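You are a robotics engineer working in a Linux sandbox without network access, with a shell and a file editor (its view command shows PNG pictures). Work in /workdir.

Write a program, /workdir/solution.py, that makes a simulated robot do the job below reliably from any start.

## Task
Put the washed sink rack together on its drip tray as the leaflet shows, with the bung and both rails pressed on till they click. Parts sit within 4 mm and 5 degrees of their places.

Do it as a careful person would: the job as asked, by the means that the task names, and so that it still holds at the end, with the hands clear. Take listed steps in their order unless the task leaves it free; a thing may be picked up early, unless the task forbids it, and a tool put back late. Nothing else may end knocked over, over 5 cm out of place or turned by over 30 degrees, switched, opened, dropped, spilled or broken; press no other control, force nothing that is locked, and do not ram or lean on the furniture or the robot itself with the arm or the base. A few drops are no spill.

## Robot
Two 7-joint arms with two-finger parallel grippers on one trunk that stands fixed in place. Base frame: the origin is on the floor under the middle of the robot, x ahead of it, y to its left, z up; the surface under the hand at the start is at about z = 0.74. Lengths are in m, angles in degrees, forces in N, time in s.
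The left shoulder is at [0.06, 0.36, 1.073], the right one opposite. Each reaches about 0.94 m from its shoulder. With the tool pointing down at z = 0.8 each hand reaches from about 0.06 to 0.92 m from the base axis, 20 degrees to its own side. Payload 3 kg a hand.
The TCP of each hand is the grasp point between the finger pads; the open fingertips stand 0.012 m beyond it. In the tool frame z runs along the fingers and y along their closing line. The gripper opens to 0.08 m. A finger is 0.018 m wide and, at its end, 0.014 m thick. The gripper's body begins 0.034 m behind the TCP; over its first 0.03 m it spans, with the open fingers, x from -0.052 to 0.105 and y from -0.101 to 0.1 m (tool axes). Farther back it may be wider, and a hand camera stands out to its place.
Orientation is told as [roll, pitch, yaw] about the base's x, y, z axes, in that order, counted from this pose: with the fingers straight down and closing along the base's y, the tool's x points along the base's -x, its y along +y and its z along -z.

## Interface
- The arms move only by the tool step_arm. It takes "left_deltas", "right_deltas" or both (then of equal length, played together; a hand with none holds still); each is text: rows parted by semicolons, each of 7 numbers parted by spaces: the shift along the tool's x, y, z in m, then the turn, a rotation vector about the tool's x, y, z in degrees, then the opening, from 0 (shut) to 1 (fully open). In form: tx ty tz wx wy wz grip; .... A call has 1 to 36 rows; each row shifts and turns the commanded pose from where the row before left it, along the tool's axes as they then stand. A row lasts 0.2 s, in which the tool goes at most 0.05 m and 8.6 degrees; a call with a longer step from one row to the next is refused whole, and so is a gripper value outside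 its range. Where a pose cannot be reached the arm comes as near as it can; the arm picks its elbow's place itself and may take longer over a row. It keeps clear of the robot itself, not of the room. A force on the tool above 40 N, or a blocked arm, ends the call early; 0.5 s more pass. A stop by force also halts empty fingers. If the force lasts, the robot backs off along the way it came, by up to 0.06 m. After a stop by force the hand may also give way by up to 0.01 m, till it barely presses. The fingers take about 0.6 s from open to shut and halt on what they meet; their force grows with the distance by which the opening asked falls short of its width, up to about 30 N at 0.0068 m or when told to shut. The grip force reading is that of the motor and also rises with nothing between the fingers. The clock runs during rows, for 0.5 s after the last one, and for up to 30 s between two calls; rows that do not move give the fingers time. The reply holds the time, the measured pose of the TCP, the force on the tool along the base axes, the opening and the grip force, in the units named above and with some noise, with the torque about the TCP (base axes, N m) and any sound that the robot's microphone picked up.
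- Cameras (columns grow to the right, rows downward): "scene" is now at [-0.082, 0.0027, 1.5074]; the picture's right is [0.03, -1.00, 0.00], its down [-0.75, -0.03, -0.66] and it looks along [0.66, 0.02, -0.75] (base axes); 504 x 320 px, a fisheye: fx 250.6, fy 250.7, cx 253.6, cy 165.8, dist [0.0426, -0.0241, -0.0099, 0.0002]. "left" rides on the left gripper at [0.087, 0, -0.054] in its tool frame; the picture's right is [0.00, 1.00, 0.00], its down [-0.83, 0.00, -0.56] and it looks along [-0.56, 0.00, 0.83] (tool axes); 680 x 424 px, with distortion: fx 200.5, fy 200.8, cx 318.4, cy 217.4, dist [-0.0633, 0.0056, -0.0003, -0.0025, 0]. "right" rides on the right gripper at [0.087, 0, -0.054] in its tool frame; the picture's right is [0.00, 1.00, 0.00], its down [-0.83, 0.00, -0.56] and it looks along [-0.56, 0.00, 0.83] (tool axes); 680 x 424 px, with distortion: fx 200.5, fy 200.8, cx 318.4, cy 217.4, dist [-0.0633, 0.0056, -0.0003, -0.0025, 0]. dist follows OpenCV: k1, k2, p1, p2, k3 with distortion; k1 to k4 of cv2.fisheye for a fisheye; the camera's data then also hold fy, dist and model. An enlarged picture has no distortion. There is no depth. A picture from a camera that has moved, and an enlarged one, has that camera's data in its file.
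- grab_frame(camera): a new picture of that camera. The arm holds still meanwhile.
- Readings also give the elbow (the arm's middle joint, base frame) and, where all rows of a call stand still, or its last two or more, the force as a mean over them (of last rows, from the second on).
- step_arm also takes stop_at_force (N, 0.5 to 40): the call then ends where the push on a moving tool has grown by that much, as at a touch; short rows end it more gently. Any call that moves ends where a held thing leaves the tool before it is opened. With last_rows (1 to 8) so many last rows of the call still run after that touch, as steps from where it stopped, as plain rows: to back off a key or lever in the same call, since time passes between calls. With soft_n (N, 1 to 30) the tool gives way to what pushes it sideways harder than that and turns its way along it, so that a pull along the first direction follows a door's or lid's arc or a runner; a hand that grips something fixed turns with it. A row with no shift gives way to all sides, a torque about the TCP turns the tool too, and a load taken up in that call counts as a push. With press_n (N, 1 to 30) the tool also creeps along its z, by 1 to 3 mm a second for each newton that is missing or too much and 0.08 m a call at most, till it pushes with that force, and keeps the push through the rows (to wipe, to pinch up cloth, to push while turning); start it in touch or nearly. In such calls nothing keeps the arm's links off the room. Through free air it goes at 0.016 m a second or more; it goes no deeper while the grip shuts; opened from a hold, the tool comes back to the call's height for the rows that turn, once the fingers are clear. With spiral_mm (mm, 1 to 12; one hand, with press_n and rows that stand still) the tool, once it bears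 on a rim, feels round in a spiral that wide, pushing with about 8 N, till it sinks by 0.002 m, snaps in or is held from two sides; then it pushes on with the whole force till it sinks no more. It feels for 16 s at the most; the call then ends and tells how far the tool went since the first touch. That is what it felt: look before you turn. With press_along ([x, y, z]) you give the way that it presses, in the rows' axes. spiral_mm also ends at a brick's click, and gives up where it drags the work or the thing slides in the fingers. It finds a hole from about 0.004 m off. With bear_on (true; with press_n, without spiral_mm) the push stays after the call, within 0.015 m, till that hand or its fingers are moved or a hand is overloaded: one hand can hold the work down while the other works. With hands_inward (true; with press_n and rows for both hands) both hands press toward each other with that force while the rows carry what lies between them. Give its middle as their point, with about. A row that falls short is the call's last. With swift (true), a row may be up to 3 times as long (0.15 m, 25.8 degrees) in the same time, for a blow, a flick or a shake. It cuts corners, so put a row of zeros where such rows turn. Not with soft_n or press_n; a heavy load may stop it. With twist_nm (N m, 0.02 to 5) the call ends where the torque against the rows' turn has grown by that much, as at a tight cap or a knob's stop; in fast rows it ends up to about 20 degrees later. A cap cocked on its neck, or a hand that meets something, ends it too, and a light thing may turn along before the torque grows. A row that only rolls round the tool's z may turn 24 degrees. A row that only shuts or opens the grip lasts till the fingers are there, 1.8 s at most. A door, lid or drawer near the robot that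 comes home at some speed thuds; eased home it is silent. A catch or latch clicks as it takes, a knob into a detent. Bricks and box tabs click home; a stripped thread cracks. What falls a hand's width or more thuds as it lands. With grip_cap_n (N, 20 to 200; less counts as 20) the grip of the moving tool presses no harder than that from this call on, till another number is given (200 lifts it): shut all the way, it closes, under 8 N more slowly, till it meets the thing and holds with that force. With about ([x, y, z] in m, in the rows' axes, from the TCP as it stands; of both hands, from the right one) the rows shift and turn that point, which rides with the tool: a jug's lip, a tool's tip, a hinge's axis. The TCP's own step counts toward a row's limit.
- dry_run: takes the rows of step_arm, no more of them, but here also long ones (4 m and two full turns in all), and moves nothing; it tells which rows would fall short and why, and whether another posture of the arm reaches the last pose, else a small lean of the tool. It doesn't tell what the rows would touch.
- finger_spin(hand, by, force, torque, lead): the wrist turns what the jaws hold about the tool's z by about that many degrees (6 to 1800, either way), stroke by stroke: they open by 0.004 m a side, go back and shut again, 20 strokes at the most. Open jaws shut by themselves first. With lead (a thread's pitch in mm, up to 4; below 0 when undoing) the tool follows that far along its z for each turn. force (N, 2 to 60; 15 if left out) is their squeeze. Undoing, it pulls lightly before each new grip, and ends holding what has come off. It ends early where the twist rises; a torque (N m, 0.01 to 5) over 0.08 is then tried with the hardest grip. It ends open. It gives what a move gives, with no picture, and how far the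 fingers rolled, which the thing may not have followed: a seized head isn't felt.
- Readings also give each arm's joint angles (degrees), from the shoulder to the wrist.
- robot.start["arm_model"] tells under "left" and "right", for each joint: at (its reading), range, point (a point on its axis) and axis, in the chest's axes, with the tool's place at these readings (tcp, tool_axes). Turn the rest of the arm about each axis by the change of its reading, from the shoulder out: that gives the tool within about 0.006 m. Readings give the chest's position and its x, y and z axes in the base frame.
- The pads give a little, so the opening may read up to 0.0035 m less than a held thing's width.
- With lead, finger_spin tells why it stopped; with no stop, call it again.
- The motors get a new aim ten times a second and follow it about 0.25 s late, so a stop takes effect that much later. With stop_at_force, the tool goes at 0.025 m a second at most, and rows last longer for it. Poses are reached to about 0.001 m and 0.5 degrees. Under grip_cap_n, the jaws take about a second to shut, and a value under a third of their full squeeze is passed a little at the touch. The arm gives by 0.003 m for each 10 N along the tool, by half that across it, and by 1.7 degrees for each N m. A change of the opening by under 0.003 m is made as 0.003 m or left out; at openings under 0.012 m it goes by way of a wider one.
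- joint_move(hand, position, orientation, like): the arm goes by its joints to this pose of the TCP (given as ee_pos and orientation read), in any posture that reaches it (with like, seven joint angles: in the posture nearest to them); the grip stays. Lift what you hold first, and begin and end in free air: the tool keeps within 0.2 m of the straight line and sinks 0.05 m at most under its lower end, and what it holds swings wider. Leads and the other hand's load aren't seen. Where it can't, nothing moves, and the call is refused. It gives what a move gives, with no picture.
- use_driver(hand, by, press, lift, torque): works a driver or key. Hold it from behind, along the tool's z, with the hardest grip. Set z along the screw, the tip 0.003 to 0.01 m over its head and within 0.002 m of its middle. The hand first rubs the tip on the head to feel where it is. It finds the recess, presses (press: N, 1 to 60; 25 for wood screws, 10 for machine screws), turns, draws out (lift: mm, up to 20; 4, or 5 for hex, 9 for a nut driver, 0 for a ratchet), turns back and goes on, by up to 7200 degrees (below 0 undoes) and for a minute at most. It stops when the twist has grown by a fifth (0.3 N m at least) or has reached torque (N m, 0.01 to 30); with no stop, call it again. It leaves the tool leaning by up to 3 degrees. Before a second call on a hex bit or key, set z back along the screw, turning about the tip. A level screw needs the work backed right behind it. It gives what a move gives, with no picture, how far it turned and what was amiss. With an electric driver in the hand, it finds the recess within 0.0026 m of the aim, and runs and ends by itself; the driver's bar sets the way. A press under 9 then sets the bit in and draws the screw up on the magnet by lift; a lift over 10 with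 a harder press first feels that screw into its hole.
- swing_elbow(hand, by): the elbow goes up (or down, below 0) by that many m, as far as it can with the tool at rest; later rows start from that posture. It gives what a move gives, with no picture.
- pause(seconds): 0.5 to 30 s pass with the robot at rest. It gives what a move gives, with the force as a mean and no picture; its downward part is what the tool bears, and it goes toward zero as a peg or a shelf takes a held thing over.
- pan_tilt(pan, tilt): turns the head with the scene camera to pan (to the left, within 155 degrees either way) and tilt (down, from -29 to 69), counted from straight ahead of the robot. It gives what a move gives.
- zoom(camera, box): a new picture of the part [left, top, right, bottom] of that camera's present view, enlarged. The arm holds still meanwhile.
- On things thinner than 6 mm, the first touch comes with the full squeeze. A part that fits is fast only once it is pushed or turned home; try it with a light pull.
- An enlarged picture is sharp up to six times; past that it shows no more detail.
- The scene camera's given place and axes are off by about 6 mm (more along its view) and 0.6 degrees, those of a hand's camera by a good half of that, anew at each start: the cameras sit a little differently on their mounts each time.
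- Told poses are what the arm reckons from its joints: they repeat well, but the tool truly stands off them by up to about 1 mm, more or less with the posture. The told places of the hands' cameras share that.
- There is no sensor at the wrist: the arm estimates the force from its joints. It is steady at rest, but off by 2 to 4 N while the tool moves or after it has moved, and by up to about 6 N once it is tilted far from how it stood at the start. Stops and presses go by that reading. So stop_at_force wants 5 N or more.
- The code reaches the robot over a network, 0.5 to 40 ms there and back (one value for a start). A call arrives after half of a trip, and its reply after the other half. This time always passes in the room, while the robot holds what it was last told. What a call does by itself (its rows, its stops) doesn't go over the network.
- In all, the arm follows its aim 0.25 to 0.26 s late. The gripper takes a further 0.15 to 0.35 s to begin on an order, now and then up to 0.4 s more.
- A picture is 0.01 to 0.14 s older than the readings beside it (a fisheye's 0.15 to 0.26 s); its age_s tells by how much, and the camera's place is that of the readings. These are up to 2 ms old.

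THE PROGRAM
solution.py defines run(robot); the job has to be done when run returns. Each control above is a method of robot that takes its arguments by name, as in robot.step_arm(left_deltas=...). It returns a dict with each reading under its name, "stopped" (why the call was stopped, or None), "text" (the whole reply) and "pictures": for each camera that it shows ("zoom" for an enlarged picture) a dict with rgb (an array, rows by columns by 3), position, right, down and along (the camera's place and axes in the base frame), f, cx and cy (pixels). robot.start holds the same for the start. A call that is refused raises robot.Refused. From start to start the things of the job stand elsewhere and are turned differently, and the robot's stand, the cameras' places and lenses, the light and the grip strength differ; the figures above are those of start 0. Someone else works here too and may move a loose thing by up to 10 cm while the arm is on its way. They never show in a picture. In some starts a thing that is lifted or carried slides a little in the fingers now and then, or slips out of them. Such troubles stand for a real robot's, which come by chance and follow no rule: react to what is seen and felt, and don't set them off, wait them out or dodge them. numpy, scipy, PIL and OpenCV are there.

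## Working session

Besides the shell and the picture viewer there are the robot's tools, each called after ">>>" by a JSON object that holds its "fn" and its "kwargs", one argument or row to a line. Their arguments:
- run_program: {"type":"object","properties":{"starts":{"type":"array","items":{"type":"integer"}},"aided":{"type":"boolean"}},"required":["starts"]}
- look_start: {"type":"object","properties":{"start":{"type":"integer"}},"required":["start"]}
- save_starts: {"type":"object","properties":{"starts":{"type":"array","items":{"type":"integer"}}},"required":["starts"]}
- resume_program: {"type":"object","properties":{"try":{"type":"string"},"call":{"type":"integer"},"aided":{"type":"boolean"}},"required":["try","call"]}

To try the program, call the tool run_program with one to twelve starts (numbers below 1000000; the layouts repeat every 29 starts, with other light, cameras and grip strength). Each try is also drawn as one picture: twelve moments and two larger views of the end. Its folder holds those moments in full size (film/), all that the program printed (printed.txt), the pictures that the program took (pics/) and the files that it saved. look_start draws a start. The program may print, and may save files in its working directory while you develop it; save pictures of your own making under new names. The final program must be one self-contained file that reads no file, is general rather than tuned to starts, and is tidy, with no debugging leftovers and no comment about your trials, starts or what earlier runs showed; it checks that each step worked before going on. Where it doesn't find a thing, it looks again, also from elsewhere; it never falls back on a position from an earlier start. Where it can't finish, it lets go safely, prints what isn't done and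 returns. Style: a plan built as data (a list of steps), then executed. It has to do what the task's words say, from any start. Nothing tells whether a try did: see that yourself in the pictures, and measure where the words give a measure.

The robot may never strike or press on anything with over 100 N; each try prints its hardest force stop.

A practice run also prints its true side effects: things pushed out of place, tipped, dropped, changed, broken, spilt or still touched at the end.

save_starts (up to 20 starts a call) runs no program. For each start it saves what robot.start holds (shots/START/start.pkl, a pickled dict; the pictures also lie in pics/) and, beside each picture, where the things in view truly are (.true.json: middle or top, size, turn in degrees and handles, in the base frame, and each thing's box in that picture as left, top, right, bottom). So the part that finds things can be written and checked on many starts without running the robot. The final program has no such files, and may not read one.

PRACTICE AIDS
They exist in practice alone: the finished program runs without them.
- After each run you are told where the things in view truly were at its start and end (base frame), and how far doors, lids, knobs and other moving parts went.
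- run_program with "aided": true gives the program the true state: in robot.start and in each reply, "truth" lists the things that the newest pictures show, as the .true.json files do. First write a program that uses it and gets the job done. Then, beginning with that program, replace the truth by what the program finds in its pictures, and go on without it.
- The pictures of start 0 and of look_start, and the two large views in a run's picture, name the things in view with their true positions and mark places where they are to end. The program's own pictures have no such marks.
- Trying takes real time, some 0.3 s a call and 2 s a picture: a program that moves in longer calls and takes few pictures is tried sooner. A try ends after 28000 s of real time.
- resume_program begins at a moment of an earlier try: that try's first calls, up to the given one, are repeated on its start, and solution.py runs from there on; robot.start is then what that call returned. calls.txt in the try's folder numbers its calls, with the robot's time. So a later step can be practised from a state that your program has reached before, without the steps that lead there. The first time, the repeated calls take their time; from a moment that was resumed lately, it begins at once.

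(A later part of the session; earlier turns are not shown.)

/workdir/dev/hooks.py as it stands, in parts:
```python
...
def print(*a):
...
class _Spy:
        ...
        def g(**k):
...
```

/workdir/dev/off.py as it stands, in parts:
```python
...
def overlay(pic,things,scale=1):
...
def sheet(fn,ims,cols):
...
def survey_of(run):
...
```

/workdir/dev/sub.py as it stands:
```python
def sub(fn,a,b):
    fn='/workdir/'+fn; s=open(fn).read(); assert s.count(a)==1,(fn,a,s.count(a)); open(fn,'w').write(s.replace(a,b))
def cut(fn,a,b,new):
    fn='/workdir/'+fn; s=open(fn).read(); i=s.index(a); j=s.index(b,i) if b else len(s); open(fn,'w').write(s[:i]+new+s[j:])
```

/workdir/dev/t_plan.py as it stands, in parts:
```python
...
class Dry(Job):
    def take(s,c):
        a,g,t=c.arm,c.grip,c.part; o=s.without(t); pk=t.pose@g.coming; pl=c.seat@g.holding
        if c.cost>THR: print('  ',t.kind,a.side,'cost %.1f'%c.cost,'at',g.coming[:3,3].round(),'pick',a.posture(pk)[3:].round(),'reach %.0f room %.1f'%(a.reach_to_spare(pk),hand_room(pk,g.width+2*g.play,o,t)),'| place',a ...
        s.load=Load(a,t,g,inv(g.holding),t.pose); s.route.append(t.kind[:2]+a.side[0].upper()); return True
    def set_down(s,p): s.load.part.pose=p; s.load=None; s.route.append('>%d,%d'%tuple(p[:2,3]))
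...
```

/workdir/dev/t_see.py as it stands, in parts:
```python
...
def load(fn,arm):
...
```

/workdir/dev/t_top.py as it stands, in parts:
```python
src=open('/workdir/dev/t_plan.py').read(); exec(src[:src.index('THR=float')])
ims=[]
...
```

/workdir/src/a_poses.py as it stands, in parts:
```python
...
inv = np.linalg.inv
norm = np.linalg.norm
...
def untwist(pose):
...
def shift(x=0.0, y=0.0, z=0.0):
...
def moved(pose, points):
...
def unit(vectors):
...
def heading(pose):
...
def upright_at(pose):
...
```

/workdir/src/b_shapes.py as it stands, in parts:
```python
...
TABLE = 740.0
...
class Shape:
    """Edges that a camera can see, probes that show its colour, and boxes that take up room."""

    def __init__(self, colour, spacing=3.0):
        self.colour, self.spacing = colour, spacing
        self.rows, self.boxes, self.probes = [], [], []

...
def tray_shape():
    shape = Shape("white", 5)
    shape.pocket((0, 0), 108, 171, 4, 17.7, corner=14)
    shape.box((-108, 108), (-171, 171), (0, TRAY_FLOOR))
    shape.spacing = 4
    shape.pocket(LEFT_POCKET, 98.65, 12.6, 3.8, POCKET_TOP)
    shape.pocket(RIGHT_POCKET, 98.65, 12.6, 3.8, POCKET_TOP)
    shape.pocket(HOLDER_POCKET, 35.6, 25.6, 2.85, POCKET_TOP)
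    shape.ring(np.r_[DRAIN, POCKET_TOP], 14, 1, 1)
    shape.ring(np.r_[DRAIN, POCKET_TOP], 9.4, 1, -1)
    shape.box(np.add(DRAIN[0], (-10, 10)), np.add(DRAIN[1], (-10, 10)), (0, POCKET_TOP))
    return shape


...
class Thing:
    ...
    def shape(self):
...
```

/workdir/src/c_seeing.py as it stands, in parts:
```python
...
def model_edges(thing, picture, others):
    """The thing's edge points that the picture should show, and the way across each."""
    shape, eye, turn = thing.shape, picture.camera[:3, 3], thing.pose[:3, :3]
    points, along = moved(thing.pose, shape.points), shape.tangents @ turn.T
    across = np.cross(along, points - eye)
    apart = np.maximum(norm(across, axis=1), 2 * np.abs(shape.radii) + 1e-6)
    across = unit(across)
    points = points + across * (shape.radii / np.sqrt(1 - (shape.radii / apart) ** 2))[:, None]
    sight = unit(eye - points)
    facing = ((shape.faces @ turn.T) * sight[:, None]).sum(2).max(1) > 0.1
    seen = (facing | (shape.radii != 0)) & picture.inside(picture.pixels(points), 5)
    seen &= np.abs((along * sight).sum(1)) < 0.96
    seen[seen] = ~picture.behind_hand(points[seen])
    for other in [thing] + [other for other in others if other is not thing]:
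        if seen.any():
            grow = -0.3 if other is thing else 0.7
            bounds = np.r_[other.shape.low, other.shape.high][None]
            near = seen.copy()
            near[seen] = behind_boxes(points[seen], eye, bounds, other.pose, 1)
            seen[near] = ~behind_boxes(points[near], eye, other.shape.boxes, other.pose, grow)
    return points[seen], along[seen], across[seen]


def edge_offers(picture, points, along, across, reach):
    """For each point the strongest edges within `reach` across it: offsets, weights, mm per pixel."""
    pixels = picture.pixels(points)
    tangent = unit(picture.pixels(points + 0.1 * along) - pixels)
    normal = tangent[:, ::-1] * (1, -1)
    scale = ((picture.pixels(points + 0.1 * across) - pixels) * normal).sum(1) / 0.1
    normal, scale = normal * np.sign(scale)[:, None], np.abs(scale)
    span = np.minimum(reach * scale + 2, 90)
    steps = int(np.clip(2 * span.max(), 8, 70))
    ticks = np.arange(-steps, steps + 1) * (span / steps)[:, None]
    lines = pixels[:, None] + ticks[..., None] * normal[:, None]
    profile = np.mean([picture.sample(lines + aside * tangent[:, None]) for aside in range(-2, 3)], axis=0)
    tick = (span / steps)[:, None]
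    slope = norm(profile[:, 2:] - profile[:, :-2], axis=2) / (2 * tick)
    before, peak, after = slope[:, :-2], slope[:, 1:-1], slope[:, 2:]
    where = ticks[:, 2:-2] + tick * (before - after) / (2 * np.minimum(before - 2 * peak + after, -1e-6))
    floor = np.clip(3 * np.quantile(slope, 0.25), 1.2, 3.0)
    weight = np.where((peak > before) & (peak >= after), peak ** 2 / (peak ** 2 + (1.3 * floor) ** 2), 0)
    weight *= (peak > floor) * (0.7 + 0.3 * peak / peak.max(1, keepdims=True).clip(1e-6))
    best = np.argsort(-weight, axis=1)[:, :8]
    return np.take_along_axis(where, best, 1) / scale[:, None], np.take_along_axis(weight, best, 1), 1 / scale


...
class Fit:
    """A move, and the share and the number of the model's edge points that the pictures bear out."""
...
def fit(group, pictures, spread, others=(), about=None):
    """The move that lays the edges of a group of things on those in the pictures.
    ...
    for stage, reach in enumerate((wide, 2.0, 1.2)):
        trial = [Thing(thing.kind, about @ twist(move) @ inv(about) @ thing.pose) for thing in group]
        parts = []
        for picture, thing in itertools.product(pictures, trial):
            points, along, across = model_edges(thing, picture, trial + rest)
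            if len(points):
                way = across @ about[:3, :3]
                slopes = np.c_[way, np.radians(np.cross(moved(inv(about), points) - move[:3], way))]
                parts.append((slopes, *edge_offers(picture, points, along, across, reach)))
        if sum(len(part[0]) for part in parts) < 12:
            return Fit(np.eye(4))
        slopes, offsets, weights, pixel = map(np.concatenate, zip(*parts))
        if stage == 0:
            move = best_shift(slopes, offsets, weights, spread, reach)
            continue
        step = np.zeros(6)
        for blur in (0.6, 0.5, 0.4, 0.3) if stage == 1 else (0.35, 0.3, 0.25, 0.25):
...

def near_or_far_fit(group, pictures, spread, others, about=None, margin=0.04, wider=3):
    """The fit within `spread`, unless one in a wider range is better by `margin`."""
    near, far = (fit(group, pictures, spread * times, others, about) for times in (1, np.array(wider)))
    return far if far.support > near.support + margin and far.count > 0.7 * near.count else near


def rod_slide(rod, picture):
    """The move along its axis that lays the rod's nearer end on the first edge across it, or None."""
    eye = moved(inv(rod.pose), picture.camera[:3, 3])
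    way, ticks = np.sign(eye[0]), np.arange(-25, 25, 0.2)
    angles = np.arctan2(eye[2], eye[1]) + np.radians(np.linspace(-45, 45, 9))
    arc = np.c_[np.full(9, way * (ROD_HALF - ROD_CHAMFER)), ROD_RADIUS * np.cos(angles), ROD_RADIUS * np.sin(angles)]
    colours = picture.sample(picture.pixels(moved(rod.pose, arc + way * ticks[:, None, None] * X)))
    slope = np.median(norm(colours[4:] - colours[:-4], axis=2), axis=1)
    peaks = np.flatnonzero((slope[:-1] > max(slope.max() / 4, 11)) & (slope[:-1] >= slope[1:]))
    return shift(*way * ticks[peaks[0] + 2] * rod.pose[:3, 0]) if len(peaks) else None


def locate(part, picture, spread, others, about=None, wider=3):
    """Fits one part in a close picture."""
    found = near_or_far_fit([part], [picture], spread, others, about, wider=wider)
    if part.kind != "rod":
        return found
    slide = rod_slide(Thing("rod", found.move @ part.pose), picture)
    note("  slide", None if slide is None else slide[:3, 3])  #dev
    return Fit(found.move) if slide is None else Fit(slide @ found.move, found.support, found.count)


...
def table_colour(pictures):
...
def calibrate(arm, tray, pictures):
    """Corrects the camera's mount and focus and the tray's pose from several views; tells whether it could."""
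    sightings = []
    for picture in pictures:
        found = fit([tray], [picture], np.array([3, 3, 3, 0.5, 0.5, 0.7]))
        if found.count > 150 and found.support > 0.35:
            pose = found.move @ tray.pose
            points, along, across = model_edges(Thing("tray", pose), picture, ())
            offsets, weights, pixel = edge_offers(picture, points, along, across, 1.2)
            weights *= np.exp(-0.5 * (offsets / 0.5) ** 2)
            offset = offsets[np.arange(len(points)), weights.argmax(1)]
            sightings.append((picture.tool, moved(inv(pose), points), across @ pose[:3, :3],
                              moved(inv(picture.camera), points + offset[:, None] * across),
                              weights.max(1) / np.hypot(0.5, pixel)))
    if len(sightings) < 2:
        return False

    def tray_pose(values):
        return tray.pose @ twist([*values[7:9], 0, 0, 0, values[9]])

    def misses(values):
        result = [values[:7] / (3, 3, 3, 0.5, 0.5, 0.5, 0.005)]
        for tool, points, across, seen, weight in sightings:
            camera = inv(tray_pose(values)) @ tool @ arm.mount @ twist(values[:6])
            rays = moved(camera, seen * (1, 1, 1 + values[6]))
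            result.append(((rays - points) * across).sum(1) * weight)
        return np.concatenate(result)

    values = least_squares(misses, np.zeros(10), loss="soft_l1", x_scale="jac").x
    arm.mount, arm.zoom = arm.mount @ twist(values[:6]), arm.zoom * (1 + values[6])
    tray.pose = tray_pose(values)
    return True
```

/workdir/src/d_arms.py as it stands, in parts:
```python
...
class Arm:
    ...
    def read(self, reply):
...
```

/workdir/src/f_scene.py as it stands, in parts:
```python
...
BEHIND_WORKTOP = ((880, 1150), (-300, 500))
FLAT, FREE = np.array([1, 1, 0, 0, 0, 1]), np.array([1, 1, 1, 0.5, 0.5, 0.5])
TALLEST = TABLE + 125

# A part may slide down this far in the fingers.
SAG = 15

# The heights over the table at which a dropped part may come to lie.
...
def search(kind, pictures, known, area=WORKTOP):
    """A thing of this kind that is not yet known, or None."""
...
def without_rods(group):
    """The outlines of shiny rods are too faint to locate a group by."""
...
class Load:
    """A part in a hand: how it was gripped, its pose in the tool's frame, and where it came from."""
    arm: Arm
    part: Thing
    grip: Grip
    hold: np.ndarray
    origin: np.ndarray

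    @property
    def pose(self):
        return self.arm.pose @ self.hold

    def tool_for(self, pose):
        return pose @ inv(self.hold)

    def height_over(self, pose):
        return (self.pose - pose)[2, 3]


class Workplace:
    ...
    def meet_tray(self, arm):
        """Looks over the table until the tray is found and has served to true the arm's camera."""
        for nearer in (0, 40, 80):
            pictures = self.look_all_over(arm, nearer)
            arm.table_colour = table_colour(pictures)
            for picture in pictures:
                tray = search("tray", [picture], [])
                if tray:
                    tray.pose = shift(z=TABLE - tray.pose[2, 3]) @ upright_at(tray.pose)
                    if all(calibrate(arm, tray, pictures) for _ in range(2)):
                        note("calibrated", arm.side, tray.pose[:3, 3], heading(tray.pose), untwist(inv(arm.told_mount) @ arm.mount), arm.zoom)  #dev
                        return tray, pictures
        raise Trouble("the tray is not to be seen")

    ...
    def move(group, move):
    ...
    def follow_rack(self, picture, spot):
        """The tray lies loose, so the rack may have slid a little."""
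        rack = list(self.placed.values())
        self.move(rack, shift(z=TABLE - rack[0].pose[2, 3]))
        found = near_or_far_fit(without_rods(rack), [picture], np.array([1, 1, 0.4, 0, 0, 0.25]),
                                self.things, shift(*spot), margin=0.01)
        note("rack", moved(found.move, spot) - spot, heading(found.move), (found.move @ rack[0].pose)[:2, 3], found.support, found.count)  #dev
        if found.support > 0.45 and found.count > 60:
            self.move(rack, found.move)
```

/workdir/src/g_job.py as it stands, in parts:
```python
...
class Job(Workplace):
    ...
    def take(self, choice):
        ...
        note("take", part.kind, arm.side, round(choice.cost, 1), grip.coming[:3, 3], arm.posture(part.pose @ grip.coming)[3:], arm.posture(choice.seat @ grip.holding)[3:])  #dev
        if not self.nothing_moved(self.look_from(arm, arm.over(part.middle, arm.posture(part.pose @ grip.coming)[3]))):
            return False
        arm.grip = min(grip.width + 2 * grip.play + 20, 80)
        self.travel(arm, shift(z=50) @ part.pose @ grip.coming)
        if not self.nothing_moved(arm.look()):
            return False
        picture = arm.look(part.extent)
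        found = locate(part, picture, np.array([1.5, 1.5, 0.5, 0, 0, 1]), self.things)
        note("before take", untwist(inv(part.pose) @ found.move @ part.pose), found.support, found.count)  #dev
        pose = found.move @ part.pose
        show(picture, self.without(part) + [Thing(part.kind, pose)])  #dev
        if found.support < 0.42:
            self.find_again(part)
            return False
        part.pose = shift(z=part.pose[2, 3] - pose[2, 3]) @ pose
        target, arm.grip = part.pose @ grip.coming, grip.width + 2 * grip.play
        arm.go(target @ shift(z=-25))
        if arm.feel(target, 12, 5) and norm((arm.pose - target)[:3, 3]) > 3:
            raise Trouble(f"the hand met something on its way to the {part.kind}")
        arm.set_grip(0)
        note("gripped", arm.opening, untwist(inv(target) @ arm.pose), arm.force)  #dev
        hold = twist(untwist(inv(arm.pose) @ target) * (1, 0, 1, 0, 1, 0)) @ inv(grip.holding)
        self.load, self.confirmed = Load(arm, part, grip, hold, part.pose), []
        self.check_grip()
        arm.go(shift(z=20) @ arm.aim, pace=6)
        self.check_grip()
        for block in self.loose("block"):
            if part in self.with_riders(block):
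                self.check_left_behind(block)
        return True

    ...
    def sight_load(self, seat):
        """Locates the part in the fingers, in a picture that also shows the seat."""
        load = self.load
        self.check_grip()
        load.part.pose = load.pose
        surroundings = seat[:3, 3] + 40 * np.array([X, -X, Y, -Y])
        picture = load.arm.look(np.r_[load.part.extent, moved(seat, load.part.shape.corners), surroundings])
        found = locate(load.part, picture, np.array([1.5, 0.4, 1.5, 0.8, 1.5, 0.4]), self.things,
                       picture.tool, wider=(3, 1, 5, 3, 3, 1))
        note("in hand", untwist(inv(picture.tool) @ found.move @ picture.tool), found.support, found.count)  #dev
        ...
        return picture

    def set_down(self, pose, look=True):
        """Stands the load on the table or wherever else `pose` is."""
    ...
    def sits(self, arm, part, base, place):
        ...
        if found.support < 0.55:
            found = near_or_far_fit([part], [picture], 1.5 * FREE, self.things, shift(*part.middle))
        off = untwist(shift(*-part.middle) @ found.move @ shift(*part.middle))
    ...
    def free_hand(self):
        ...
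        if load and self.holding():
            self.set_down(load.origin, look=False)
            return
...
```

View /tmp/m.jpg

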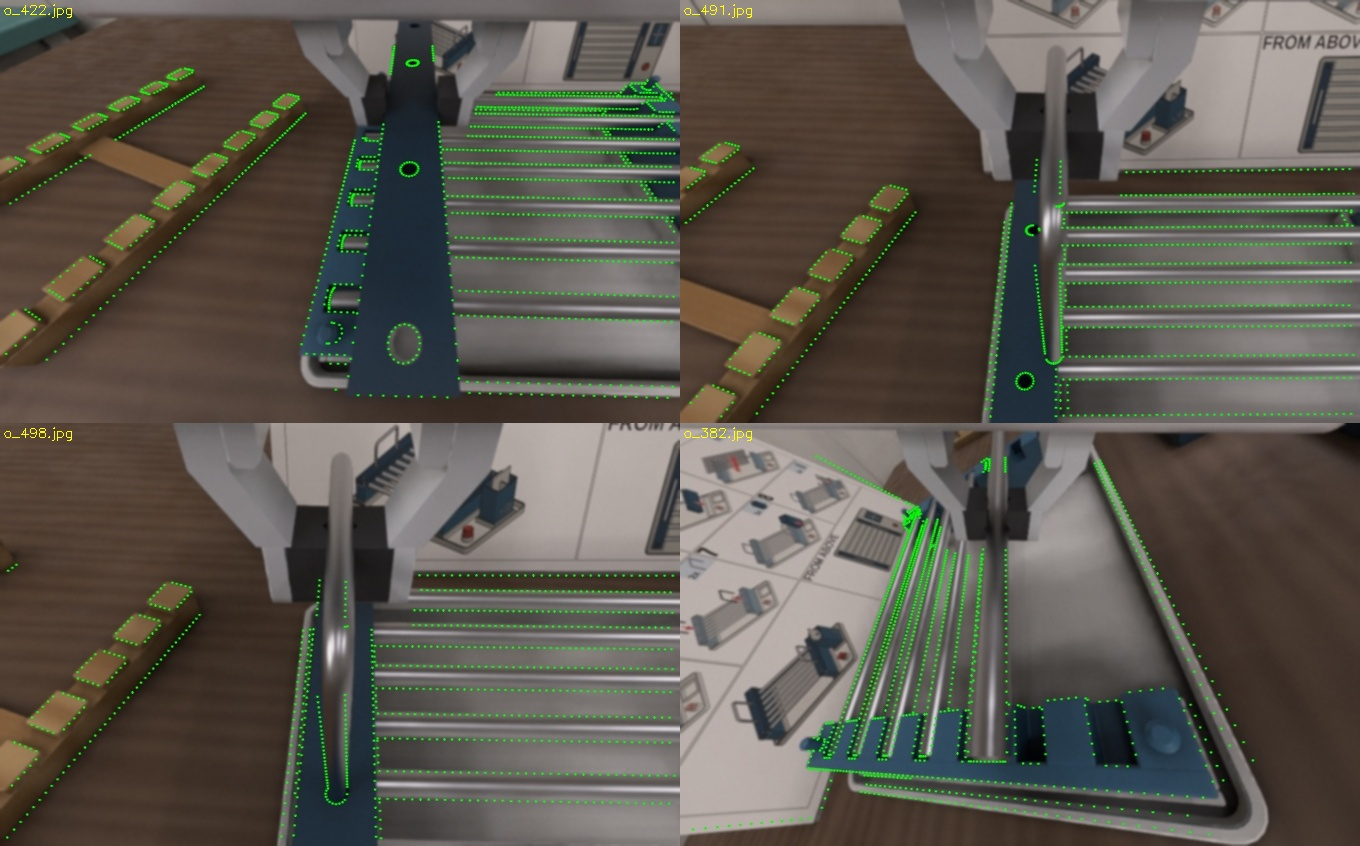

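```bash
cd /workdir && cat > dev/t_cal2.py <<'EOF'
exec(open('/workdir/dev/off.py').read())
for run in sys.argv[1:]:
    s,arms,pics=survey_of(run)
    for side in ('right','left'):
        arm=arms[side]; P=pics[side]; arm.table_colour=table_colour(P)
        for p in P:
            tray=search('tray',[p],[])
            if tray: break
        tray.pose = shift(z=TABLE - tray.pose[2, 3]) @ upright_at(tray.pose)
        for k in range(4):
            for p in P:
                f=fit([tray], [p], np.array([3, 3, 3, 0.5, 0.5, 0.7]))
                print('    ',untwist(inv(tray.pose)@f.move@tray.pose),'%.2f'%f.support,f.count)
            calibrate(arm,tray,P)
            print(run,side,k,tray.pose[:2,3],'%.2f'%heading(tray.pose),untwist(inv(arm.told_mount)@arm.mount),'%.4f'%arm.zoom)
        sheet(f'/tmp/cal_{side}.jpg',[overlay(p,[tray]) for p in P],2)
EOF
python3 dev/t_cal2.py 024_start5 | sed -n '/left\|search/,$p' | tail -24
```

```text
     [ 0.01  0.06 -0.24  0.04 -0.    0.06] 0.94 273
     [-0.01 -0.02  0.16 -0.05  0.02 -0.02] 0.87 1012
024_start5 right 3 [774.53 100.08] 0.01 [ 6.21 -6.15 -1.38 -0.43  0.1  -0.05] 1.0052
search tray [780.99 101.16 731.53] 0 1.09 0.7 1012
     [-0.01 -0.02 -8.45  0.29  0.15  0.  ] 0.70 1012
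     [-2.88  0.75 -9.28 -0.18  0.21 -0.09] 0.67 1012
     [-8.23  3.64 -4.35  0.11 -0.1   0.14] 0.68 528
     [-4.94 -2.03 -8.59  0.23 -0.04 -0.05] 0.69 1012
024_start5 left 0 [778.01 101.47] 0.76 [-4.57  2.29 -8.63 -0.24  0.89 -0.86] 1.0014
     [ 0.45  0.08 -0.18  0.27 -0.06  0.08] 0.70 1012
     [-4.21 -0.43 -1.02 -0.    0.28  0.07] 0.74 1010
     [ 0.26 -0.65 -2.8   0.31  0.08  0.  ] 0.77 532
     [-0.85  0.01  0.11  0.01 -0.17  0.01] 0.69 1012
024_start5 left 1 [776.27 100.04] 0.50 [-5.04  3.78 -8.65 -0.1   0.65 -0.75] 1.0021
     [ 1.96 -0.19  0.35  0.23  0.09  0.09] 0.70 1012
     [-1.14 -0.06 -0.38 -0.17  0.31  0.1 ] 0.74 1010
     [ 1.26 -0.98 -1.7   0.21  0.15  0.06] 0.77 533
     [-1.06  0.63  0.24  0.15 -0.13  0.06] 0.69 1002
024_start5 left 2 [776.29 100.03] 0.50 [-5.04  3.78 -8.61 -0.11  0.65 -0.75] 1.0019
     [-2.53 -0.21  0.35  0.22  0.18  0.05] 0.70 1012
     [-1.14 -0.05 -0.36 -0.17  0.3   0.09] 0.74 1010
     [ 1.23 -0.99 -1.68  0.2   0.15  0.06] 0.77 533
     [-1.08  0.64  0.27  0.15 -0.1   0.05] 0.69 1002
024_start5 left 3 [774.61 100.07] -0.04 [-2.01  2.82 -8.96 -0.33  0.1  -0.39] 1.0052
```

View /tmp/cal_left.jpg

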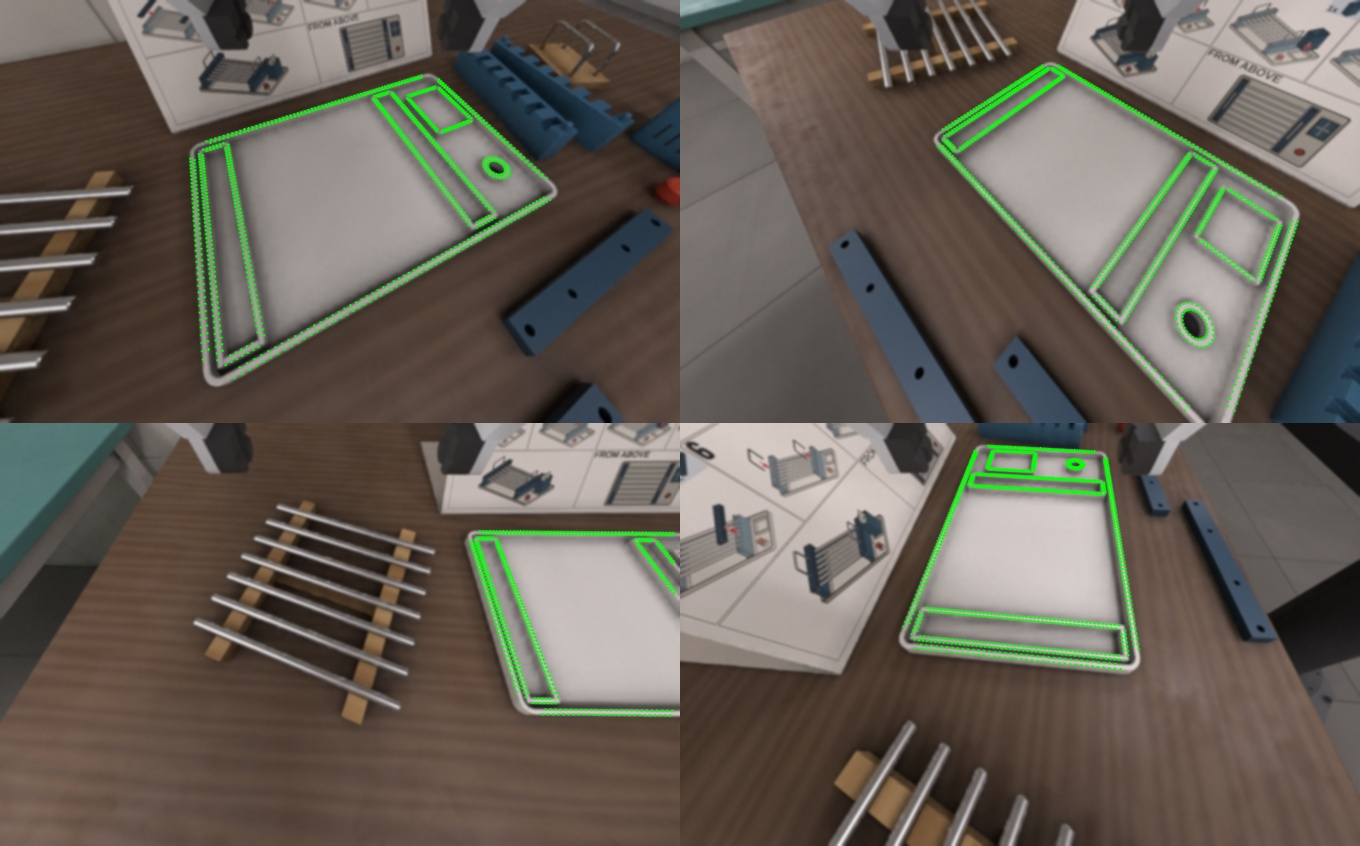

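```bash
cd /workdir && cp -r src old/src_run024 && cat > /tmp/e4.py <<'EOF'
exec(open('/workdir/dev/sub.py').read())
sub('src/b_shapes.py','''    def __init__(self, colour, spacing=3.0):
        self.colour, self.spacing = colour, spacing''','''    def __init__(self, colour, spacing=3.0, bright_top=False):
        self.colour, self.spacing, self.bright_top = colour, spacing, bright_top''')
sub('src/b_shapes.py','''    shape = Shape("white", 5)
''','''    shape = Shape("white", 5, bright_top=True)
''')
sub('src/c_seeing.py','''    """The thing's edge points that the picture should show, and the way across each."""''','''    """The thing's edge points that the picture should show, and the ways along and across each."""''')
sub('src/c_seeing.py','''    sight = unit(eye - points)
    facing = ((shape''','''    if shape.bright_top:
        across *= -np.sign((shape.faces[:, 1] @ turn.T * across).sum(1, keepdims=True))
    sight = unit(eye - points)
    facing = ((shape''')
sub('src/c_seeing.py','''def edge_offers(picture, points, along, across, reach):
    """For each point the strongest edges within `reach` across it: offsets, weights, mm per pixel."""''','''def edge_offers(picture, points, along, across, reach, rising):
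    """For each point the strongest edges within `reach` across it: offsets, weights, mm per pixel.

    With `rising`, only edges count at which the picture gets brighter along `across`.
    """''')
sub('src/c_seeing.py','''    best = np.argsort(-weight, axis=1)[:, :8]''','''    if rising:
        weight *= (profile[:, 3:-1] - profile[:, 1:-3]).sum(2) > 0
    best = np.argsort(-weight, axis=1)[:, :8]''')
sub('src/c_seeing.py','''edge_offers(picture, points, along, across, reach)))''','''edge_offers(picture, points, along, across, reach, thing.shape.bright_top)))''')
sub('src/c_seeing.py','''edge_offers(picture, points, along, across, 1.2)''','''edge_offers(picture, points, along, across, 1.2, rising=True)''')
EOF
python3 /tmp/e4.py; python3 dev/t_cal2.py 024_start5 | sed -n '/left\|search/,$p' | tail -21
```

```text
search tray [776.51 101.19 731.51] 0 1.15 0.7 1012
     [-0.03 -0.01 -8.47  0.29  0.23  0.  ] 0.70 1012
     [-2.67  0.78 -9.25 -0.23  0.34  0.04] 0.74 1010
     [-4.2   0.47 -9.55  0.11  0.31 -0.01] 0.77 533
     [-0.45 -1.95 -8.72  0.33 -0.03 -0.02] 0.68 1012
024_start5 left 0 [774.58 100.08] -0.05 [-2.    2.78 -8.71 -0.33  0.09 -0.38] 1.0042
     [-0.22 -0.02 -0.02  0.02  0.1  -0.04] 0.70 1012
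     [ 0.01  0.05 -0.48 -0.18  0.1   0.  ] 0.75 1010
     [-0.04 -0.51 -0.63 -0.   -0.01  0.01] 0.77 533
     [ 0.07  0.07 -0.    0.05  0.03 -0.03] 0.68 1012
024_start5 left 1 [774.57 100.09] -0.07 [-1.9   2.4  -9.39 -0.41  0.08 -0.38] 1.0065
     [-0.2  -0.02  0.04 -0.01  0.06 -0.04] 0.70 1012
     [-0.03  0.07 -0.36 -0.16  0.07  0.01] 0.74 1010
     [ 0.02 -0.42 -0.51  0.   -0.05  0.03] 0.77 533
     [ 0.07  0.1   0.03  0.06  0.01 -0.02] 0.67 1012
024_start5 left 2 [774.54 100.1 ] -0.09 [-1.86  2.09 -9.79 -0.48  0.07 -0.37] 1.0077
     [-0.17 -0.03  0.07 -0.03  0.02 -0.03] 0.70 1012
     [-0.03  0.07 -0.3  -0.14  0.06  0.02] 0.74 1010
     [ 0.02 -0.34 -0.45  0.02 -0.08  0.04] 0.77 533
     [ 0.08  0.09  0.11  0.02  0.02 -0.02] 0.67 1012
024_start5 left 3 [774.53 100.1 ] -0.10 [-1.85  1.99 -9.97 -0.5   0.06 -0.36] 1.0083
```

```bash
cd /workdir && cat > /tmp/e5.py <<'EOF'
exec(open('/workdir/dev/sub.py').read())
sub('src/c_seeing.py','''    """Corrects the camera's mount and focus and the tray's pose from several views; tells whether it could."""
    sightings = []
''','''    """Corrects the camera's mount and focus and the tray's pose; gives how far the worst view was off before."""
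    sightings, worst = [], 0.0
''')
sub('src/c_seeing.py','''            offsets, weights, pixel = edge_offers(picture, points, along, across, 1.2, rising=True)
''','''            worst = max(worst, norm(moved(inv(found.move), points) - points, axis=1).mean())
            offsets, weights, pixel = edge_offers(picture, points, along, across, 1.2, rising=True)
''')
sub('src/c_seeing.py','''    if len(sightings) < 2:
        return False
''','''    if len(sightings) < 2:
        return np.inf
''')
sub('src/c_seeing.py','''    tray.pose = tray_pose(values)
    return True''','''    tray.pose = tray_pose(values)
    return worst''')
sub('src/f_scene.py','''                tray = search("tray", [picture], [])
''','''                arm.mount, arm.zoom = arm.told_mount, 1.0
                tray = search("tray", [picture], [])
''')
sub('src/f_scene.py','''if all(calibrate(arm, tray, pictures) for _ in range(2)):''','''if any(calibrate(arm, tray, pictures) < 2 for _ in range(4)):''')
EOF
python3 /tmp/e5.py; cat > dev/t_cal2.py <<'EOF'
exec(open('/workdir/dev/off.py').read())
def note(*a): pass
for run in sys.argv[1:]:
    s,arms,pics=survey_of(run)
    for side in ('right','left'):
        arm=arms[side]; P=pics[side]; arm.table_colour=table_colour(P)
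        for i,p in enumerate(P):
            tray=search('tray',[p],[])
            if tray: break
        tray.pose = shift(z=TABLE - tray.pose[2, 3]) @ upright_at(tray.pose)
        w=[calibrate(arm,tray,P) for k in range(2)]
        print(run,side,i,np.array(w),tray.pose[:2,3],'%.2f'%heading(tray.pose),untwist(inv(arm.told_mount)@arm.mount),'%.4f'%arm.zoom,flush=True)
EOF
(python3 dev/t_cal2.py 020_start{0,1,2} 022_start{3,4,5,6,7} > /tmp/ca.txt &); python3 dev/t_cal2.py 022_start9 024_start{5,10,11,12,13,14} > /tmp/cb.txt; sleep 15; cat /tmp/ca.txt /tmp/cb.txt
```

```text
020_start0 right 0 [3.19 0.45] [774.82  99.73] 0.04 [-0.58 -2.64  0.78 -0.09  0.16  0.12] 1.0048
020_start0 left 0 [11.78  1.17] [775.27 100.34] 0.01 [ 6.25  3.58 -1.71  0.01 -0.26 -0.03] 1.0040
020_start1 right 0 [8.62 0.51] [774.68  99.32] 0.01 [-0.65  2.29 -8.82  0.01  0.09 -0.18] 1.0047
020_start1 left 0 [6.88 0.61] [774.87  99.24] -0.09 [ 0.13  3.36 -4.86 -0.37  0.16  0.31] 1.0037
020_start2 right 0 [3.57 0.52] [776.25  98.93] -0.09 [-0.33 -3.52  0.27 -0.06  0.11 -0.2 ] 1.0041
020_start2 left 0 [4.66 0.5 ] [775.01  99.96] -0.09 [ 0.23  1.82 -5.1  -0.14 -0.04 -0.02] 1.0056
022_start3 right 0 [5.23 0.79] [775.26  99.14] -0.01 [-1.74 -0.68 -3.42 -0.45 -0.23 -0.27] 1.0033
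022_start3 left 0 [3.37 0.4 ] [774.81  99.42] -0.01 [ 0.03  2.8  -2.98  0.06  0.06 -0.11] 1.0038
022_start4 right 0 [9.1  0.76] [773.88  99.63] -0.02 [  0.06  -1.63 -10.75  -0.42  -0.09  -0.16] 1.0074
022_start4 left 0 [3.32 0.51] [774.04 100.3 ] -0.08 [ 1.15  0.87 -3.67 -0.34 -0.09  0.15] 1.0087
022_start5 right 0 [8.45 0.64] [774.61 100.09] -0.01 [ 6.2  -6.13 -1.39 -0.42  0.1  -0.04] 1.0053
022_start5 left 1 [9.78 0.74] [774.55 100.01] -0.08 [-2.02  2.41 -9.27 -0.43  0.09 -0.34] 1.0056
022_start6 right 0 [4.3  0.57] [774.03 100.7 ] 0.08 [-0.37 -3.47 -1.58 -0.59 -0.03 -0.46] 1.0044
022_start6 left 0 [7.   0.49] [774.8   99.05] -0.08 [ 2.24 -0.07  3.46  0.08  0.45 -0.03] 1.0040
022_start7 right 0 [2.56 0.35] [774.94 100.37] 0.02 [-1.58  1.4  -0.46  0.24  0.3   0.35] 1.0023
022_start7 left 0 [5.81 0.35] [775.55  99.93] 0.00 [-1.38 -3.82 -0.35  0.25  0.19 -0.52] 1.0006
022_start9 right 0 [8.19 0.48] [775.03  99.13] 0.00 [ 0.   -2.31 -7.3  -0.03 -0.15 -0.18] 1.0048
022_start9 left 0 [11.22  0.66] [774.04  98.94] -0.20 [ -5.03  -1.64 -11.22  -0.33  -0.1    0.18] 1.0099
024_start5 right 0 [8.4  0.75] [774.53 100.08] 0.01 [ 6.18 -6.1  -1.34 -0.42  0.1  -0.04] 1.0051
024_start5 left 0 [10.35  0.81] [774.57 100.09] -0.07 [-1.9   2.4  -9.39 -0.41  0.08 -0.38] 1.0065
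024_start10 right 0 [8.97 0.61] [774.99  99.21] -0.02 [ 1.4  -3.53  4.33  0.08  0.31 -0.36] 1.0037
024_start10 left 0 [5.23 0.5 ] [776.32 100.08] 0.03 [-4.04 -1.09 -1.61 -0.24 -0.08  0.06] 0.9992
024_start11 right 0 [7.79 0.26] [774.21 100.18] 0.05 [-1.11  2.58 -6.37 -0.09  0.37  0.1 ] 1.0034
024_start11 left 0 [4.37 0.53] [774.67  99.93] -0.10 [ 1.4   1.58 -3.93 -0.3  -0.28  0.32] 1.0065
024_start12 right 0 [11.23  1.08] [775.6   99.42] -0.06 [ 3.74 -6.5  -9.4  -0.36  0.06 -0.12] 0.9989
024_start12 left 0 [5.28 0.57] [774.19  99.64] -0.06 [-4.86 -1.4  -2.33 -0.36 -0.12  0.65] 1.0100
024_start13 right 0 [4.45 0.8 ] [773.14 100.14] 0.07 [ 1.07 -0.09  0.94 -0.09  0.34  0.15] 1.0039
024_start13 left 0 [8.22 0.55] [774.69  99.88] -0.05 [-1.04  1.53 -8.33 -0.06 -0.05 -0.2 ] 1.0043
024_start14 right 0 [4.28 0.59] [776.33  98.98] -0.13 [ 1.24 -1.16 -0.9  -0.14  0.3   0.26] 1.0002
024_start14 left 0 [1.21 0.45] [775.42  99.77] -0.03 [ 0.12  1.52  0.23  0.13 -0.06 -0.13] 1.0016
```

```bash
cd /workdir && sed -i 's/calibrate(arm, tray, pictures) < 2 for/calibrate(arm, tray, pictures) < 1.5 for/' src/f_scene.py; grep -n -i -B1 "40 N\|above\|backs off\|backed" runs/024_start10/replies.txt | cut -c1-420 | head -12; grep -h "pressed\|down" runs/024_start10/notes.txt | head -30; sed -n '/== left end/,/== rod 1/p' runs/024_start13/notes.txt | grep -v sees
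```

```text
77-39 step_arm {'left_deltas': '29 rows', 'stop_at_force': 28}
78:   t: 114.3 left_ee_pos: [0.7171, -0.0372, 0.7693] left_orientation: [0.1, 0.3, -90.2] left_force: [-0.5, 0.6, 3.0] left_moment: [-0.18, -0.06, 0.21] left_opening: 0.0249 left_grip_force: 31.1 left_joint angles: [23.9, 65.2, 11.9, 61.2, -13.7, 54.9, -53.2] left_elbow: [0.346, 0.2139, 1.1321] right_ee_pos: [0.4808, -0.4698, 1.0207] right_orientation: [0.0, -0.2, 0.0] right_force: [-1.6, -0.8, -0.8] right_moment: [0
79-40 step_arm {'left_deltas': '2 rows'}
80:   t: 115.2 left_ee_pos: [0.7171, -0.0372, 0.7694] left_orientation: [0.1, 0.4, -90.2] left_force: [-0.7, 1.0, 1.9] left_mean force: [-0.61, 0.78, 2.31] left_moment: [-0.15, -0.04, 0.22] left_opening: 0.0249 left_grip_force: 30.7 left_joint angles: [23.9, 65.2, 11.9, 61.2, -13.7, 55.0, -53.2] left_elbow: [0.346, 0.2139, 1.1321] right_ee_pos: [0.4808, -0.4698, 1.0207] right_orientation: [0.0, -0.2, 0.0] right_force
81-41 step_arm {'left_deltas': '3 rows'}
82:   t: 116.5 left_ee_pos: [0.7171, -0.0372, 0.7693] left_orientation: [0.1, 0.4, -90.2] left_force: [-0.3, 0.6, 1.4] left_mean force: [-0.41, 0.66, 1.54] left_moment: [-0.15, 0.01, 0.25] left_opening: 0.0308 left_grip_force: 0.2 left_joint angles: [23.9, 65.2, 11.9, 61.2, -13.7, 55.0, -53.2] left_elbow: [0.346, 0.2139, 1.1321] right_ee_pos: [0.4808, -0.4698, 1.0207] right_orientation: [0.0, -0.2, 0.0] right_force: 
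83-42 step_arm {'left_deltas': '8 rows'}
84:   t: 118.6 left_ee_pos: [0.7171, -0.0375, 0.7943] left_orientation: [0.1, 0.4, -90.2] left_force: [0.2, -1.3, -0.9] left_mean force: [0.2, -1.37, -0.92] left_moment: [0.06, 0.36, 0.13] left_opening: 0.0308 left_grip_force: 0.0 left_joint angles: [23.6, 62.3, 12.2, 62.7, -13.5, 56.3, -53.2] left_elbow: [0.3441, 0.217, 1.1481] right_ee_pos: [0.4808, -0.4698, 1.0207] right_orientation: [0.0, -0.2, 0.0] right_force: 
--
87-44 step_arm {'left_deltas': '27 rows'}
88:   t: 125.0 left_ee_pos: [0.4792, 0.4698, 1.0196] left_orientation: [-0.1, -0.3, 0.0] left_force: [0.0, -1.1, -0.3] left_mean force: [-0.02, -1.09, -0.19] left_moment: [-0.08, 0.14, 0.1] left_opening: 0.0308 left_grip_force: 0.1 left_joint angles: [-7.6, -16.2, -7.0, 144.3, -2.3, 51.5, -12.9] left_elbow: [0.049, 0.3689, 1.3989] right_ee_pos: [0.4805, -0.4695, 1.0206] right_orientation: [0.0, -0.2, 0.0] right_force
89-45 step_arm {'right_deltas': '21 rows'}
38 down [ 0.7 -0.   7.3] [-0.4  1.   2.6]
39 pressed [ 1.1 -0.  -0.1] 1
61 down [0.5 0.6 0.2] [-0.2  0.3  2. ]
81 down [1.2 0.1 0.2] [-0.8  0.9  1.7]
103 down [-0.1  0.5 -0.2] [-0.7 -0.7  4.4]
123 down [0.7 0.8 1. ] [ 0.  -1.1  4.1]
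145 down [ 0.2 -0.9  0.3] [-0.4 -0.8  3.4]
165 down [0.1 0.1 0.5] [-1.2  0.4  2.1]
186 down [0.7 0.1 0.6] [-0.7 -0.5  0.7]
206 down [0.5 0.7 0.6] [-1.5 -0.1  4.7]
227 down [ 0.5 -0.4  0.2] [-1.1 -0.4  2.5]
247 down [ 0.7 -0.2  0.1] [-1.  -0.8  0.5]
267 down [0.7 0.  0.9] [-0.5 -0.5  8.2]
268 pressed [ 1.7  0.3 -0.4] 1
288 down [ 0.6 -0.4  1.7] [-0.9 -0.6  6.2]
289 pressed [ 1.2 -0.5  0.6] 1
313 down [-0.5 -0.  -0.1] [0.4 0.3 4.4]
335 down [ 0.2  0.4 -0.3] [1.1 0.2 3.6]
357 down [-0.2  0.9 -0.2] [-0.2 -2.1  2.9]
377 down [0.9 0.7 0.8] [-0.7  2.1  4.2]
397 down [-0.5  0.6  0.9] [-0.2 -1.4  0.7]
65 == left end
65 take end left 4.9 [-13.4   0.2  45. ] [-177.8   -3.7   -8.2    0. ] [ 0.1 -0.   8.   0. ]
73 before take [ 0.6 -0.1  0.5  0.   0.   0.1] 0.87 260
76 gripped 23.6 [ 1.8 -0.1 -0.7  0.2 -0.1 -0.2] [-0.6  0.5  1.7]
78 STOPPED stopped in row 36 (left hand): the held thing left the tool; the commanded pose is now the measured one
78 !! left end: the left arm was stopped: stopped in row 36 (left hand): the held thing left the tool; the commanded pose is now the measured one
80 LOST end [777.8 220.5 740. ]
84   offer end [ 776.8  221.4  740.7    0.1   -0.6 -180. ] 0.24 0.17 557
84   offer end [772.5 187.4 743.9  -0.2   0.1  13. ] 0.54 1.0 642
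84   offer end [ 797.7  193.3  743.9   -0.4   -0.1 -167.1] 0.6 0.89 589
84   offer end [ 772.5  187.5  744.    -0.2   -0.  -167. ] 0.79 0.98 594
84   offer end [ 786.8  191.5  744.1   -0.7    0.7 -167. ] 0.34 0.92 595
84   offer end [772.4 187.4 744.   -0.1   0.2  13. ] 0.54 1.0 642
84   offer end [ 761.5  185.4  744.1   -0.7    0.4 -167.1] 0.35 0.93 601
84   offer end [ 784.2  207.9  789.1   -0.    -0.5 -167. ] 0.27 0.69 719
84   offer end [ 764.9  203.1  788.2    0.1   -0.4 -167. ] 0.29 0.73 726
84   offer end [ 758.8  202.1  789.2   -0.1   -0.4 -167.1] 0.29 0.68 732
84 take end left 0.0 [-0.  0. 36.] [13.  -0.   0.1  0. ] [ 0.1  0.   0.  -0. ]
89 before take [ 0.  -0.1  0.4  0.  -0.   0. ] 0.92 253
92 gripped 23.8 [-0.2  0.3 -0.3  0.  -0.2  0.1] [ 0.7 -0.3  2.5]
95 in hand [-0.2  0.2 -0.7  0.1 -0.1  0.1] 0.91 143
95 rack [ 0.3 -0.8  0.9] -0.21 [773.3  99.6] 0.8 279
95 base [ 0.   0.1 -0. ] 0.03 0.82 230
100 down [ 0.2 -0.2 -0. ] [-0.1  0.1  1.2]
104 rack [0.4 0.4 0.4] -0.09 [773.4 100. ] 0.62 156
104 after [-0.4 -0.3  0.2  0.  -0.1  0.3] 0.93 216
104 == rod 1
```

```bash
cd /workdir && grep -h -o "stopped in row.*\|heard:.*" runs/024_start10/replies.txt | sed 's/[0-9][0-9.]*/N/g' | cut -c1-200 | sort | uniq -c | sort -rn; sed -n 78p runs/024_start10/replies.txt | grep -o "stopped in.*"; grep -n "step_arm.*stop_at_force': 28" -A1 runs/024_start1[01]/replies.txt | grep -o "stopped in.*" | cut -c1-260
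```

```text
      3 stopped in row N (left hand): the force on the tool changed by as much as was asked; the commanded pose now lies on the row's line, as far along as the tool got
      2 heard: snap stops so far: N, the hardest at N N stopped in row N (left hand): the force on the tool changed by as much as was asked; the commanded pose now lies on the row's line, as far along as the 
      1 stopped in row N (right hand): the force on the tool changed by as much as was asked; the commanded pose now lies on the row's line, as far along as the tool got
      1 heard: snap stops so far: N, the hardest at N N stopped in row N (left hand): the force on the tool passed its limit at N N (the readings are from after the stop); the commanded pose is now the measur
stopped in row 15 (left hand): the force on the tool passed its limit at 40 N (the readings are from after the stop); the commanded pose is now the measured one
stopped in row 15 (left hand): the force on the tool passed its limit at 40 N (the readings are from after the stop); the commanded pose is now the measured one
stopped in row 19 (left hand): the force on the tool changed by as much as was asked; the commanded pose now lies on the row's line, as far along as the tool got
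stopped in row 19 (left hand): the force on the tool changed by as much as was asked; the commanded pose now lies on the row's line, as far along as the tool got
stopped in row 25 (right hand): the force on the tool changed by as much as was asked; the commanded pose now lies on the row's line, as far along as the tool got
stopped in row 18 (left hand): the force on the tool changed by as much as was asked; the commanded pose now lies on the row's line, as far along as the tool got
stopped in row 19 (left hand): the force on the tool changed by as much as was asked; the commanded pose now lies on the row's line, as far along as the tool got
```

```bash
cd /workdir && cat > /tmp/e6.py <<'EOF'
exec(open('/workdir/dev/sub.py').read())
cut('src/c_seeing.py','def near_or_far_fit(','def rod_slide(','''def best_fit(group, pictures, tries, others, about=None, margin=0.04):
    """Fits from several starts, each a move and a spread; a later one has to be better by `margin`."""
    best, rest = None, [other for other in others if other not in group]
    for lead, spread in tries:
        found = fit([Thing(thing.kind, lead @ thing.pose) for thing in group], pictures, spread, rest, about)
        if not best or (found.support > best.support + margin and found.count > 0.7 * best.count):
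            best = Fit(found.move @ lead, found.support, found.count)
    return best


def near_and_far(*spread):
    return [(np.eye(4), times * np.array(spread)) for times in (1, 3)]


''')
sub('src/c_seeing.py','''def locate(part, picture, spread, others, about=None, wider=3):
    """Fits one part in a close picture."""
    found = near_or_far_fit([part], [picture], spread, others, about, wider=wider)''','''def locate(part, picture, tries, others, about=None):
    """Fits one part in a close picture."""
    found = best_fit([part], [picture], tries, others, about)''')
sub('src/f_scene.py','''        found = near_or_far_fit(without_rods(rack), [picture], np.array([1, 1, 0.4, 0, 0, 0.25]),
                                self.things, shift(*spot), margin=0.01)''','''        found = best_fit(without_rods(rack), [picture], near_and_far(1, 1, 0.4, 0, 0, 0.25), self.things,
                         shift(*spot), margin=0.01)''')
sub('src/g_job.py','''locate(part, picture, np.array([1.5, 1.5, 0.5, 0, 0, 1]), self.things)''','''locate(part, picture, near_and_far(1.5, 1.5, 0.5, 0, 0, 1), self.things)''')
sub('src/g_job.py','''        found = locate(load.part, picture, np.array([1.5, 0.4, 1.5, 0.8, 1.5, 0.4]), self.things,
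                       picture.tool, wider=(3, 1, 5, 3, 3, 1))''','''        as_gripped = load.arm.pose @ load.first_hold @ inv(load.pose)
        sagged = shift(*SAG / 2 * picture.tool[:3, 2]) @ as_gripped
        tries = [(np.eye(4), HELD), (as_gripped, HELD), (sagged, HELD * (3, 1, 2.5, 3, 3, 1))]
        found = locate(load.part, picture, tries, self.things, picture.tool)''')
sub('src/g_job.py','''near_or_far_fit([part], [picture], 1.5 * FREE, self.things''','''best_fit([part], [picture], near_and_far(*1.5 * FREE), self.things''')
sub('src/g_job.py','''Load(arm, part, grip, hold, part.pose), []''','''Load(arm, part, grip, hold, hold, part.pose), []''')
sub('src/g_job.py','''            self.set_down(load.origin, look=False)''','''            load.hold = load.first_hold
            self.set_down(load.origin, look=False)''')
sub('src/f_scene.py','''    """A part in a hand: how it was gripped, its pose in the tool's frame, and where it came from."""''','''    """A part in a hand: how it was gripped, its pose in the tool's frame now and at first, and where it came from."""''')
sub('src/f_scene.py','''    hold: np.ndarray
''','''    hold: np.ndarray
    first_hold: np.ndarray
''')
sub('src/f_scene.py','''FLAT, FREE = np.array([1, 1, 0, 0, 0, 1]), np.array([1, 1, 1, 0.5, 0.5, 0.5])
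TALLEST = TABLE + 125
''','''TALLEST = TABLE + 125

# How far off a thing may be, in three shifts and three turns: on the table, anywhere, and between the pads.
FLAT, FREE, HELD = np.array([[1, 1, 0, 0, 0, 1], [1, 1, 1, 0.5, 0.5, 0.5], [1.5, 0.4, 1.5, 0.8, 1.5, 0.4]])
''')
sub('dev/t_plan.py','Load(a,t,g,inv(g.holding),t.pose)','Load(a,t,g,inv(g.holding),inv(g.holding),t.pose)')
EOF
python3 /tmp/e6.py && python3 dev/build.py 16 && python3 -c "import solution"; grep -n near_or_far src/*
```

```text
(no output)
```

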